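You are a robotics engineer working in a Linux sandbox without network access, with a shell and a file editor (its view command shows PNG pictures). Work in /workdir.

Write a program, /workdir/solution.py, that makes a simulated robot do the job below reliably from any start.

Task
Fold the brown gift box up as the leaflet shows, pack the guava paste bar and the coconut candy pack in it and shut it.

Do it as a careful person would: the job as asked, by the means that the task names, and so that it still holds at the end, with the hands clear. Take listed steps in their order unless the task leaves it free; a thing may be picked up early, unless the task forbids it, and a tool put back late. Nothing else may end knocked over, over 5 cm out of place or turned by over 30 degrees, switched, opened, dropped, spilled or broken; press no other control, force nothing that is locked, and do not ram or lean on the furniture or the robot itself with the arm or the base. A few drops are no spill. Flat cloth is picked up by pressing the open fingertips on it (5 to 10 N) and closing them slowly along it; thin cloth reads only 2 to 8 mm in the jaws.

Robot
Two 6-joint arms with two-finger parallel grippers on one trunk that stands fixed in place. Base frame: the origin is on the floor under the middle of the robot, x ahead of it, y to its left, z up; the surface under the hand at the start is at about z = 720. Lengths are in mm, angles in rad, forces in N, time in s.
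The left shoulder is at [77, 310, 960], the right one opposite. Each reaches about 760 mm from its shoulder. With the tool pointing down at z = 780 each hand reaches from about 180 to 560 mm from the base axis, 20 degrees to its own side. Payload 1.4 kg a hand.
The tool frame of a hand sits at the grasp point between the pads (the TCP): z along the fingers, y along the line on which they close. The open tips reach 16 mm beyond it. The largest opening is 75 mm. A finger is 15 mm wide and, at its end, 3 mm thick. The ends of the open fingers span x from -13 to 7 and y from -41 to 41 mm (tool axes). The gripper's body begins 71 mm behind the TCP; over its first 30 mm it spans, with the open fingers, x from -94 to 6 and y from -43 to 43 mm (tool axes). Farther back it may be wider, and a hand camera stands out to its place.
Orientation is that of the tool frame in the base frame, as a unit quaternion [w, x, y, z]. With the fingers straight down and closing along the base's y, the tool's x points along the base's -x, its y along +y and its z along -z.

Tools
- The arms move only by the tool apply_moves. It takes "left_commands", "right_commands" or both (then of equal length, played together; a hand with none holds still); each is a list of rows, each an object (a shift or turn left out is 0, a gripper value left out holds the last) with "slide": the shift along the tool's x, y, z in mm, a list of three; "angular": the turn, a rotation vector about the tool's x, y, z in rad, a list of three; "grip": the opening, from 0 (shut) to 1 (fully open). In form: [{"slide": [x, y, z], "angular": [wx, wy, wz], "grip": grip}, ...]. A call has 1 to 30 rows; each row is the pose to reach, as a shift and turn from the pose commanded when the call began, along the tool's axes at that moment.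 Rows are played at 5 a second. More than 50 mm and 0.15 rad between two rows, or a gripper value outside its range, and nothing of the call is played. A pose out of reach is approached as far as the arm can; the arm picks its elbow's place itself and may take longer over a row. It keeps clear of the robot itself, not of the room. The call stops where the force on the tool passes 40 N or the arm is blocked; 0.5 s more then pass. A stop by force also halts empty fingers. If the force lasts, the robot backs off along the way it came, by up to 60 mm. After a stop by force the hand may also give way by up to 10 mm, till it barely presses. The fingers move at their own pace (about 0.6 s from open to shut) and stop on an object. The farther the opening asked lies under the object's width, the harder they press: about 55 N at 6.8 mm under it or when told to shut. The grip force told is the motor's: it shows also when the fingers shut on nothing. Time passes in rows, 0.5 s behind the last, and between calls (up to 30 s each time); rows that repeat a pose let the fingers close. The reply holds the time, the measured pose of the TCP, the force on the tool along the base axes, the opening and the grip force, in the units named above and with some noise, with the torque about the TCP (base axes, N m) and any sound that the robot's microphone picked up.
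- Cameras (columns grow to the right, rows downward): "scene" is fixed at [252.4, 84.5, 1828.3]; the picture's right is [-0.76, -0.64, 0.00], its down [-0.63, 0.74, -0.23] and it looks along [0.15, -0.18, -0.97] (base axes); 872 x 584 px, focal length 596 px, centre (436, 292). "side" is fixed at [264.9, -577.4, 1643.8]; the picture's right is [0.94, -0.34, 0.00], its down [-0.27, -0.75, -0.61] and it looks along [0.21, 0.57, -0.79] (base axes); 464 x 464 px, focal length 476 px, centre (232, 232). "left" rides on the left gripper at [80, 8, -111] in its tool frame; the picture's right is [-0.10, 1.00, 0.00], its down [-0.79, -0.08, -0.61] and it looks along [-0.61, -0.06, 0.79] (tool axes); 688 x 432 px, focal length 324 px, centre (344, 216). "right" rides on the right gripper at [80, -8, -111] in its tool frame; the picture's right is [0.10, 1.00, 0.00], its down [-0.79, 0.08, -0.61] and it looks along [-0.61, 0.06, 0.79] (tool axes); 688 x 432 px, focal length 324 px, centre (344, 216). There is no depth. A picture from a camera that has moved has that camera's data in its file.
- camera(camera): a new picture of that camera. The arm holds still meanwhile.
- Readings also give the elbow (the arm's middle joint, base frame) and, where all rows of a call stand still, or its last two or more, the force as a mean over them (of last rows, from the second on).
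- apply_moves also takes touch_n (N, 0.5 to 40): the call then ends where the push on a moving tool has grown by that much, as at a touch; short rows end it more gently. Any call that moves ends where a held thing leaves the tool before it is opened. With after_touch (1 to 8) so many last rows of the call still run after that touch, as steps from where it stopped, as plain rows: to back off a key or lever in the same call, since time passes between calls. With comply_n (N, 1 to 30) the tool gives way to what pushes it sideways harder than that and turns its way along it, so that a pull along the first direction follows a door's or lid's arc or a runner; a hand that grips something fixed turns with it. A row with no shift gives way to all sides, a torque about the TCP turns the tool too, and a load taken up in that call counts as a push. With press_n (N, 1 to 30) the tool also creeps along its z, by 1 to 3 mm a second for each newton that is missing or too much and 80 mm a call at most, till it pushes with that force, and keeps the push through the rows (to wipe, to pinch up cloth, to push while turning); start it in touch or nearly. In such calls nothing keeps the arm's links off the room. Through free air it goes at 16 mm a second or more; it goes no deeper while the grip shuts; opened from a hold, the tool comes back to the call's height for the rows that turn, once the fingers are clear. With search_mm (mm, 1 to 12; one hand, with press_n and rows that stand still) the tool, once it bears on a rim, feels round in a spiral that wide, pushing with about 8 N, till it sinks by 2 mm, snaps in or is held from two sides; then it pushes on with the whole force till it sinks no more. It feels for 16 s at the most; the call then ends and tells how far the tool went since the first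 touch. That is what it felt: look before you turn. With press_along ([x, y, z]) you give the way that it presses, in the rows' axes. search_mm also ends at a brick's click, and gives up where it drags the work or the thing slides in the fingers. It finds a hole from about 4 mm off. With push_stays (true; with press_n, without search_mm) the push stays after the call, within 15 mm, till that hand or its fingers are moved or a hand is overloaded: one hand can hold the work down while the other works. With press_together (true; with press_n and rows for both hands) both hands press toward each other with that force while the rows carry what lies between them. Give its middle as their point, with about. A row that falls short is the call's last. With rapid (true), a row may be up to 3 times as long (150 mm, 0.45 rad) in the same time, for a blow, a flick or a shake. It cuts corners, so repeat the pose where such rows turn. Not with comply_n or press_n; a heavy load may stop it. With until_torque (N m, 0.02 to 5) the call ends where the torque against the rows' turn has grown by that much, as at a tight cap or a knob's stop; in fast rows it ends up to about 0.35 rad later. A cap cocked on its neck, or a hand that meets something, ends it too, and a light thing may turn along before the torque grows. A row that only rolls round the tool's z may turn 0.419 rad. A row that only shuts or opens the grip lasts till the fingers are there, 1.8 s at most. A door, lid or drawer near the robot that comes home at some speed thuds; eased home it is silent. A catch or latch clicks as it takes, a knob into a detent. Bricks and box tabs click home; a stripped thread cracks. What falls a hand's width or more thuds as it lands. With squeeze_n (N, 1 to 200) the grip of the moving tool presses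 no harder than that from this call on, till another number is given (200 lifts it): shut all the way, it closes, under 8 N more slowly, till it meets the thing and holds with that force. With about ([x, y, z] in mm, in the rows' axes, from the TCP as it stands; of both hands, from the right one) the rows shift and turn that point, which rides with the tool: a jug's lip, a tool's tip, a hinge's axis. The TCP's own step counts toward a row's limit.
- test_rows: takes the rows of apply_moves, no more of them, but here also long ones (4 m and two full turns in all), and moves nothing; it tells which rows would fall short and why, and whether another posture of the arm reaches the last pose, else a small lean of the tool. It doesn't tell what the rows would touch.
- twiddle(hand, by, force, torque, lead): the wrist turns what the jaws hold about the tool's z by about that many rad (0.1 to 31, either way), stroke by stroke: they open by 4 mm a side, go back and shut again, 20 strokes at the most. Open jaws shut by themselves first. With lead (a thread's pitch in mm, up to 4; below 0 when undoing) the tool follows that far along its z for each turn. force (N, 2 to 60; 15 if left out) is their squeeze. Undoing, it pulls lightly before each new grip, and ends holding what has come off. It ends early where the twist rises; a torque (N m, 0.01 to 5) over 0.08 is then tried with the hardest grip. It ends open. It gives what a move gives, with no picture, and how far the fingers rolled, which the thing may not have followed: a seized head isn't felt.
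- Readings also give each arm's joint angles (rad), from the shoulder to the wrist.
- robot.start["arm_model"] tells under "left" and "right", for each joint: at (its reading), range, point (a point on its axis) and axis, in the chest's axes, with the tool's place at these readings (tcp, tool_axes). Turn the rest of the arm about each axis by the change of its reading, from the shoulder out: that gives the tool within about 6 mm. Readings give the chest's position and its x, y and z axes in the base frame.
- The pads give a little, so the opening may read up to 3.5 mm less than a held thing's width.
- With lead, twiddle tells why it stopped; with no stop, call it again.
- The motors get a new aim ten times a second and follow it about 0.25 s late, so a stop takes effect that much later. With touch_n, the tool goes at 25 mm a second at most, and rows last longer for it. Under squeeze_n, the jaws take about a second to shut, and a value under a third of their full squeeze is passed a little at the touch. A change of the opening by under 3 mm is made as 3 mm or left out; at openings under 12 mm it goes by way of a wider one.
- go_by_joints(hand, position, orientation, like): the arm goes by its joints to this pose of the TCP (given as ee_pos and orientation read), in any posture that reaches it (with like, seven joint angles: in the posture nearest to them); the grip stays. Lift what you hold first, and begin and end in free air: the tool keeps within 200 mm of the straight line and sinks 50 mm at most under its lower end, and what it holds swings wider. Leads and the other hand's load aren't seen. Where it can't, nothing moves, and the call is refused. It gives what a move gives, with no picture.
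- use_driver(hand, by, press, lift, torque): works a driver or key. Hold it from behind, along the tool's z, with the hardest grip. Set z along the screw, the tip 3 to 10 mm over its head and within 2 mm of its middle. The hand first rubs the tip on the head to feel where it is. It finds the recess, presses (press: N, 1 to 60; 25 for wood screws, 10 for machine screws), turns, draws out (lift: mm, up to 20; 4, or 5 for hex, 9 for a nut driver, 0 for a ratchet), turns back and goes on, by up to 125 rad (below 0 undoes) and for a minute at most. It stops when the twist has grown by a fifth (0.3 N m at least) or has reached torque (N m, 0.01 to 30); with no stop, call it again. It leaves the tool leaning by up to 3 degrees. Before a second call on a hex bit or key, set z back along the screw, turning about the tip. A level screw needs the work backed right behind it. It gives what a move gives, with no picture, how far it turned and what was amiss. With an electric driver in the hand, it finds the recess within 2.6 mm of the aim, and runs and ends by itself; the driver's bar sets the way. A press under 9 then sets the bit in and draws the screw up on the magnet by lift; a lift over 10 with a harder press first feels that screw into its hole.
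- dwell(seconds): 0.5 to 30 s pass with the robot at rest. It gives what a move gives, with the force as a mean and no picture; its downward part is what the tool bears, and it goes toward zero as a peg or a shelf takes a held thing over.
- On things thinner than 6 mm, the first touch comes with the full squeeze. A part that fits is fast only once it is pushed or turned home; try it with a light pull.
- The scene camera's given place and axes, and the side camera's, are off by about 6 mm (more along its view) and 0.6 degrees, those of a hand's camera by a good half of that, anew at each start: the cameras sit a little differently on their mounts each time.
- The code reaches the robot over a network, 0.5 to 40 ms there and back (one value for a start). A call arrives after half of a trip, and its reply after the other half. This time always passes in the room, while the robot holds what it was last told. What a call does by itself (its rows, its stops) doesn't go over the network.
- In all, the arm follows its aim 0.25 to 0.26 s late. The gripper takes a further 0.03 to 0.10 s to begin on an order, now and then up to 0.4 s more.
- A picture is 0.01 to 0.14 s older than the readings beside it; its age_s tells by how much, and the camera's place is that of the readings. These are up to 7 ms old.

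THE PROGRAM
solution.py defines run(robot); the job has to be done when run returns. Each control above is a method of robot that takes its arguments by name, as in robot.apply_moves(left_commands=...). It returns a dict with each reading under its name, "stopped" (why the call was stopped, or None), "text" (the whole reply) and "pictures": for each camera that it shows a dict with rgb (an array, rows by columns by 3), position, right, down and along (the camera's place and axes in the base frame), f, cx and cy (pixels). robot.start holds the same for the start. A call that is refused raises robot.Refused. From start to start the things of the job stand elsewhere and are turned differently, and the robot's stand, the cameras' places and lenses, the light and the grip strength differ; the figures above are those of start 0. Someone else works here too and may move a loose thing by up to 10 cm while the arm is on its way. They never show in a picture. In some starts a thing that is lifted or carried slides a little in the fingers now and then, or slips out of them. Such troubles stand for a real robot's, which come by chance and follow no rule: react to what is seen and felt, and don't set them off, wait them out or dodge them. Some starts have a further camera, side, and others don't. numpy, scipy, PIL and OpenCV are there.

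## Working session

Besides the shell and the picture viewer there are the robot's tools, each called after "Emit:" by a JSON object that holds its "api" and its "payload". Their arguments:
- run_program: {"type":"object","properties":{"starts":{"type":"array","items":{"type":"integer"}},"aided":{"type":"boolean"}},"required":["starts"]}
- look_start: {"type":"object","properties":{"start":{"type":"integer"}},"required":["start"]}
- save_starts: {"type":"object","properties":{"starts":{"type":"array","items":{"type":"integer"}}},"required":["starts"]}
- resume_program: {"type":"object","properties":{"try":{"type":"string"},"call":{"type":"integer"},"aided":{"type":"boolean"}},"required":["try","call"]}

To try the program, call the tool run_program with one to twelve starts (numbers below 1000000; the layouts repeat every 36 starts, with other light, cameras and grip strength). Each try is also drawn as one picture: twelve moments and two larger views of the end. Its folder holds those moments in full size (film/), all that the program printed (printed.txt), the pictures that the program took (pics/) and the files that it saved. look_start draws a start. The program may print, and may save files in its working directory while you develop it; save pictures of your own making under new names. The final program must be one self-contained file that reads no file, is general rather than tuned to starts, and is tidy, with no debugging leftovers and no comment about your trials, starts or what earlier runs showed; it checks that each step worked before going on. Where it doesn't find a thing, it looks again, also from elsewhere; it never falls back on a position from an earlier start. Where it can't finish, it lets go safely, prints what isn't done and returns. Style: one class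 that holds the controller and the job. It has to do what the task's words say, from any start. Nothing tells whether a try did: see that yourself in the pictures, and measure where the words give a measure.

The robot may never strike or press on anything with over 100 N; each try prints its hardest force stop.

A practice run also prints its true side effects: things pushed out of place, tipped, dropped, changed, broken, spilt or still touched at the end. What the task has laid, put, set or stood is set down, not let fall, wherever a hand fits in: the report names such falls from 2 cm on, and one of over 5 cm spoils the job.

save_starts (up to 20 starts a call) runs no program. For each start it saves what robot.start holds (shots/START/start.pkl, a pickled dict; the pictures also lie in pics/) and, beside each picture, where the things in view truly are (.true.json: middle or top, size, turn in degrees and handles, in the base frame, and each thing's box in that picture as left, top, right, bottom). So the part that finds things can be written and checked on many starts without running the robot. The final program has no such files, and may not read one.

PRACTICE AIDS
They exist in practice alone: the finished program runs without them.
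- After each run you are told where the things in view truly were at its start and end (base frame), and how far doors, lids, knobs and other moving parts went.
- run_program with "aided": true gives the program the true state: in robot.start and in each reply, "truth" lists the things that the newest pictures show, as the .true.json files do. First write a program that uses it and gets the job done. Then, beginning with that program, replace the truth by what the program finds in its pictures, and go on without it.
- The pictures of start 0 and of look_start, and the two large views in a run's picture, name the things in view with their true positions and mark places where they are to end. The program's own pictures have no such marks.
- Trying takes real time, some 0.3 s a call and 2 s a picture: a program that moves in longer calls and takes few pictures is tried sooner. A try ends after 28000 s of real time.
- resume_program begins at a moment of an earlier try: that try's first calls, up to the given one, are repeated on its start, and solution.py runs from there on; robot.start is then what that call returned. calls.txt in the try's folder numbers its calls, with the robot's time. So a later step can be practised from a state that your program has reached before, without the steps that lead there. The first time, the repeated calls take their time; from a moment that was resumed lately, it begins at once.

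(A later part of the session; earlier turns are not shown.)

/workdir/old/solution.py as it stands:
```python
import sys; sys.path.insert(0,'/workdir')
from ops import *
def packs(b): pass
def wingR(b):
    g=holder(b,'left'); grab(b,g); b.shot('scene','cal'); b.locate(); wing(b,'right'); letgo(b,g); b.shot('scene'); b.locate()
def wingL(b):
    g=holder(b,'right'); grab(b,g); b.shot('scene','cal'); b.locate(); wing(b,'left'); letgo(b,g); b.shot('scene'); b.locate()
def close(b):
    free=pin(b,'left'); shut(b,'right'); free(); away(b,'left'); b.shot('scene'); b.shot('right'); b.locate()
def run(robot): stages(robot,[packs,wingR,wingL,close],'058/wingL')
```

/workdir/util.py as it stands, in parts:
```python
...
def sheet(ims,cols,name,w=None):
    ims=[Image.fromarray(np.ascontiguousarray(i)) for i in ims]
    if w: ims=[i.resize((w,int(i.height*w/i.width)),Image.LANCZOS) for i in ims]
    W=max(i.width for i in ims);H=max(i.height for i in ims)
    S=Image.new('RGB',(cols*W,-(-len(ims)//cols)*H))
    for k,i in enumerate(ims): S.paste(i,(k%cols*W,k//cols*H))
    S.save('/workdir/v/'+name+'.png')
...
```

View /workdir/v/a.png

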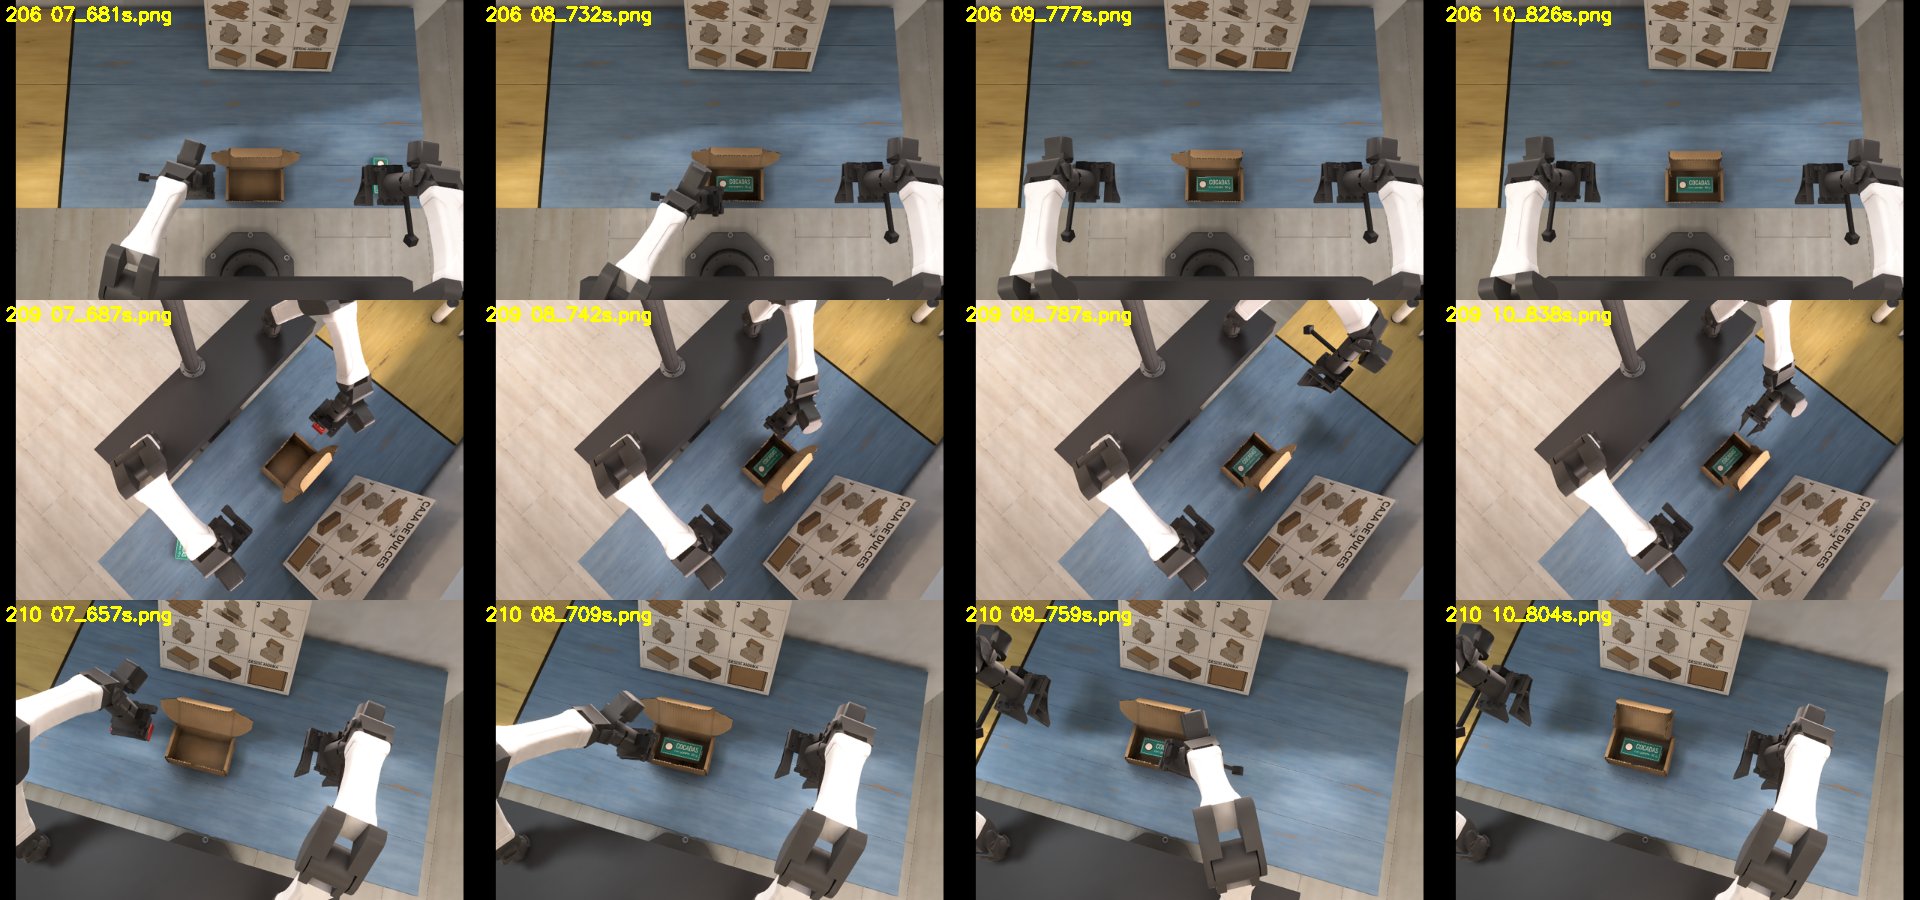

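View /workdir/runs/116_start210/film.png

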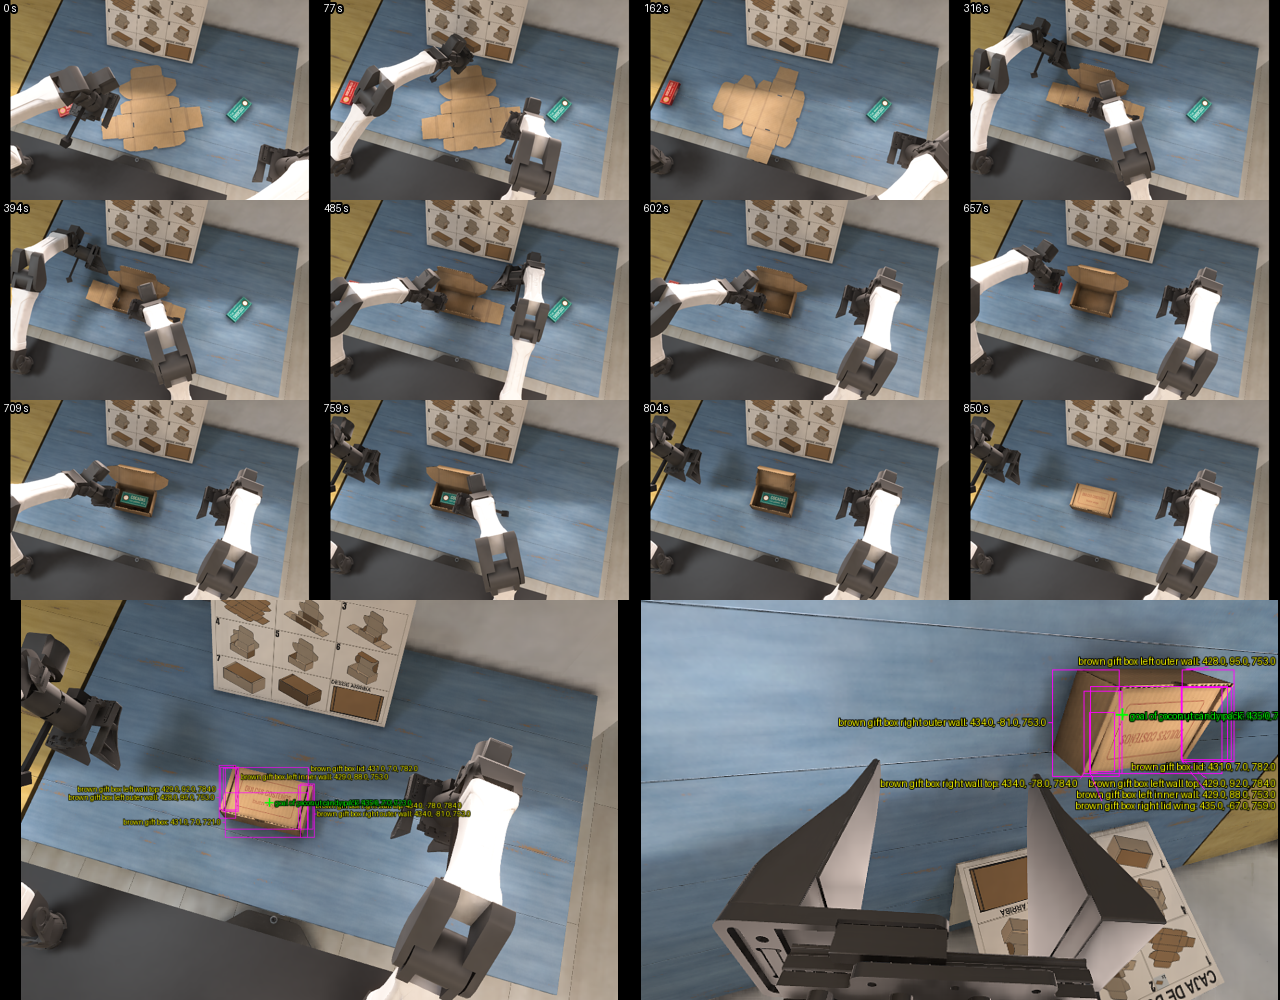

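```bash
cd /workdir; grep -n -i -E "start [0-9]|trial|earlier run|debug|TODO" solution.py; grep -n "print(" solution.py; sed -n '/def pick/,/def put_back/p' solution.py | head -120; cat lg.sh; grep -n "" runs/116_start204/calls.txt | sed -n '455,500p' | cut -c1-190
```

```text
784:                trials = [{**box, 'angles': {**box['angles'], crease: angle}} for angle in np.arange(low, high, 4.0)]
785:                scores = [self.agreement(views, trial) for trial in trials]
787:                    box, best = trials[np.argmax(scores)], max(scores)
889:            trials = [self.fit([{**view, 'pose': pose}], 'box', box, {}, (30, 20, 12, 8, 5, 3, 3), slack=[(25, 6)])
893:            trials = [self.fit([view], 'box', box, {}, (5, 3, 3), slack=[(10, 0.8)])]
895:        pose, weight, count = max((trial[1][0] for trial in trials), key=lambda found: found[2])
1682:    def footprint(name, pose):
1818:        prints = np.array([self.footprint(name, spot) for spot in spots])
1851:        return moved and self.room(self.footprint(name, pack['pose'])).min() < 0
1957:                print(f'The hands are not clear yet: {setback}.')
1970:                print(f'Trying again to {aim}: {setback}.')
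2010:            print('The box is folded, packed and shut.')
2012:            print(f'Not done: {trouble}.')
    def pick(self, name, plain=False):
        """Takes a pack up gently; returns the hand and its pose as seen from the pack."""
        hand, pose, grip = self.hover(name, plain)
        self.track(hand, (raised(pose, 8), OPEN), (pose, OPEN, 2), gain=0.7)
        self.move(hand, (self.aim[hand], 0, 7), squeeze_n=12)
        self.things[name].update(held=hand, home=pose)
        self.carry_pack(name, raised(pose, 16))
        return hand, grip

    def in_fingers(self, name):
        hand = self.things.get(name, {}).get('held')
        return hand and abs(self.opening(hand) - PACKS[name][1] + 1) < 6

    def check_hold(self, name):
        if not self.in_fingers(name):
            raise Setback(f'the {name} is not in the fingers')

    def carry_pack(self, name, pose, *further):
        """Carries the pack in a straight line, turning it the way round that the wrist allows."""
        hand = self.things[name]['held']
        halfway = self.chain(hand, (self.aim_q[hand] + self.posture(hand, pose)[0]) / 2)[0]
        halfway[:3, 3] = (self.aim[hand][:3, 3] + pose[:3, 3]) / 2
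        self.move(hand, *[(key, 0) for key in (halfway, pose, *further)])
        self.check_hold(name)

    def lower_pack(self, name, *poses):
        for pose in poses:
            self.track(self.things[name]['held'], (pose, 0), gain=0.7)
            self.check_hold(name)

    def put(self, name, pose, rise):
        """Lowers the hand with the pack to a pose, lets go and draws the hand up."""
        hand = self.things[name]['held']
        self.lower_pack(name, *[raised(pose, height) for height in (10, 2, 0)])
        width = self.opening(hand) + 9
        self.move(hand, (self.aim[hand], width, 4))
        self.things[name] = dict(shape=SHAPES[name], pose=on_table(*place_of(pose)), angles={})
        self.move(hand, (raised(self.aim[hand], rise), width), squeeze_n=200)

    def put_back(self, name):
#!/bin/bash
# lg.sh RUN from to
awk -v a=$2 -v b=${3:-9999} '$1+0>=a && $1+0<=b' /workdir/runs/$1/log.txt | sed 's/ box\[[^]]*\] t[0-9]*//; s/  */ /g; s/stopped in row.*left the tool.*/freed/; s/\[ /[/g; s/^ *\([0-9]*\) [0-9]* /\1 /; s/ cpu [0-9]*//' | grep -v " ck " | cut -c1-${W:-200}
455:455 704.0 s apply_moves
456:456 706.4 s apply_moves
457:457 709.9 s apply_moves
458:458 710.0 s camera
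459:459 710.1 s camera
460:460 710.1 s camera
461:461 713.3 s apply_moves
462:462 713.4 s camera
463:463 715.4 s apply_moves
464:464 717.8 s apply_moves
465:465 717.8 s camera
466:466 719.2 s apply_moves
467:467 720.2 s apply_moves
468:468 720.2 s camera
469:469 721.5 s apply_moves
470:470 722.4 s apply_moves
471:471 726.0 s apply_moves
472:472 726.9 s apply_moves
473:473 730.1 s apply_moves
474:474 730.1 s camera
475:475 730.2 s camera
476:476 733.4 s apply_moves
477:477 734.1 s apply_moves
478:478 735.3 s apply_moves
479:479 736.6 s apply_moves
480:480 737.8 s apply_moves
481:481 738.7 s apply_moves
482:482 739.5 s apply_moves
483:483 741.0 s apply_moves
484:484 742.4 s apply_moves
485:485 746.9 s apply_moves
486:486 746.9 s camera
487:487 747.0 s camera
488:488 750.9 s apply_moves
489:489 750.9 s camera
490:490 751.0 s camera
491:491 752.3 s apply_moves
492:492 753.5 s apply_moves
493:493 755.6 s apply_moves
494:494 756.8 s apply_moves
495:495 759.0 s apply_moves
496:496 759.0 s camera
497:497 759.1 s camera
498:498 762.4 s apply_moves
499:499 762.5 s camera
500:500 762.6 s camera
```

View /workdir/runs/116_start204/film.png

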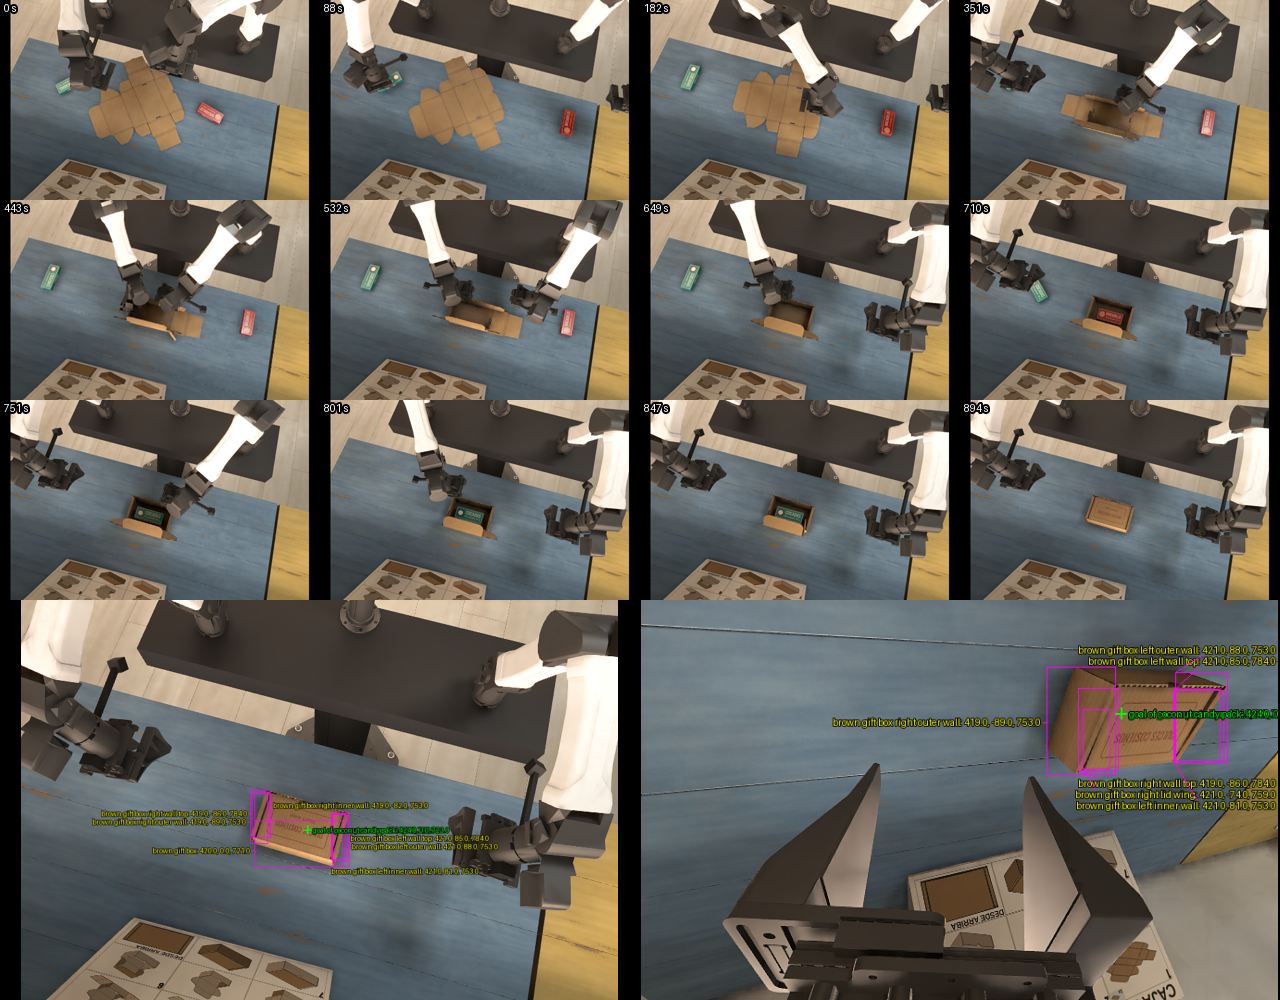

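```bash
cd /workdir; sed -n '440,462p' runs/116_start204/calls.txt; python - <<'EOF'
import glob,numpy as np,cv2,util,json
from PIL import Image
fs=sorted(glob.glob('runs/116_start204/pics/*.png'))
fs=[f for f in fs if 470<=int(f.split('/')[-1][:3])<=494 and 'left' not in f]
ims=[]
for f in fs[:12]:
    im=np.array(Image.open(f).convert('RGB')); im=cv2.resize(im,(480,310))
    cv2.putText(im,f.split('/')[-1],(5,20),0,.6,(255,255,0),2); ims.append(im)
util.sheet(ims,4,'a')
print(fs)
EOF
```

```text
440 682.0 s apply_moves
441 683.5 s apply_moves
442 685.1 s apply_moves
443 689.1 s apply_moves
444 689.2 s camera
445 689.3 s camera
446 691.6 s apply_moves
447 691.6 s camera
448 693.0 s apply_moves
449 694.0 s apply_moves
450 694.0 s camera
451 695.2 s apply_moves
452 696.2 s apply_moves
453 699.9 s apply_moves
454 700.9 s apply_moves
455 704.0 s apply_moves
456 706.4 s apply_moves
457 709.9 s apply_moves
458 710.0 s camera
459 710.1 s camera
460 710.1 s camera
461 713.3 s apply_moves
462 713.4 s camera
['runs/116_start204/pics/479_scene.png', 'runs/116_start204/pics/482_right.png', 'runs/116_start204/pics/485_right.png', 'runs/116_start204/pics/493_scene.png']
```

View /workdir/v/a.png

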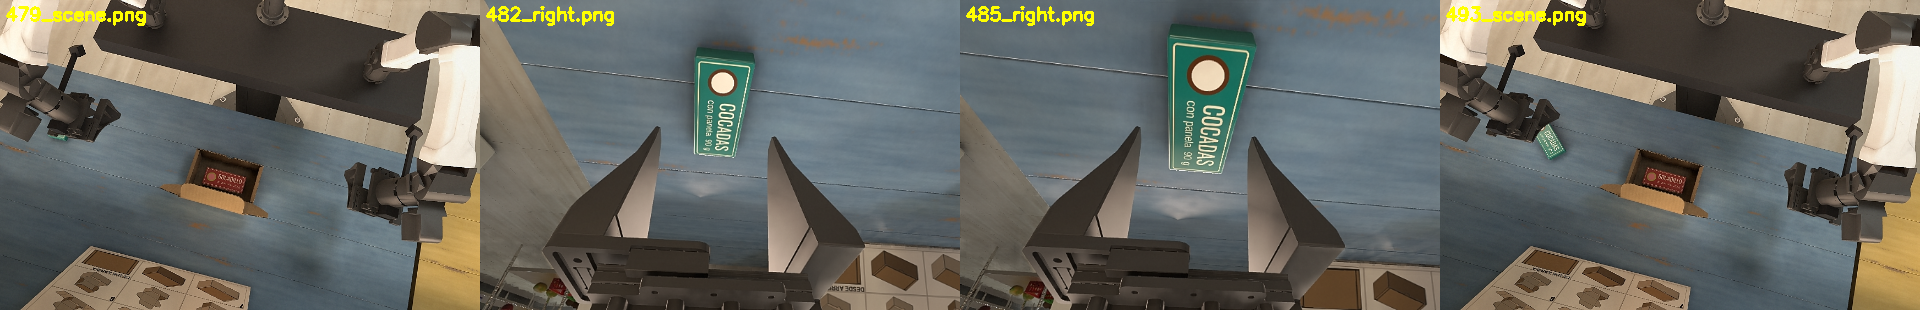

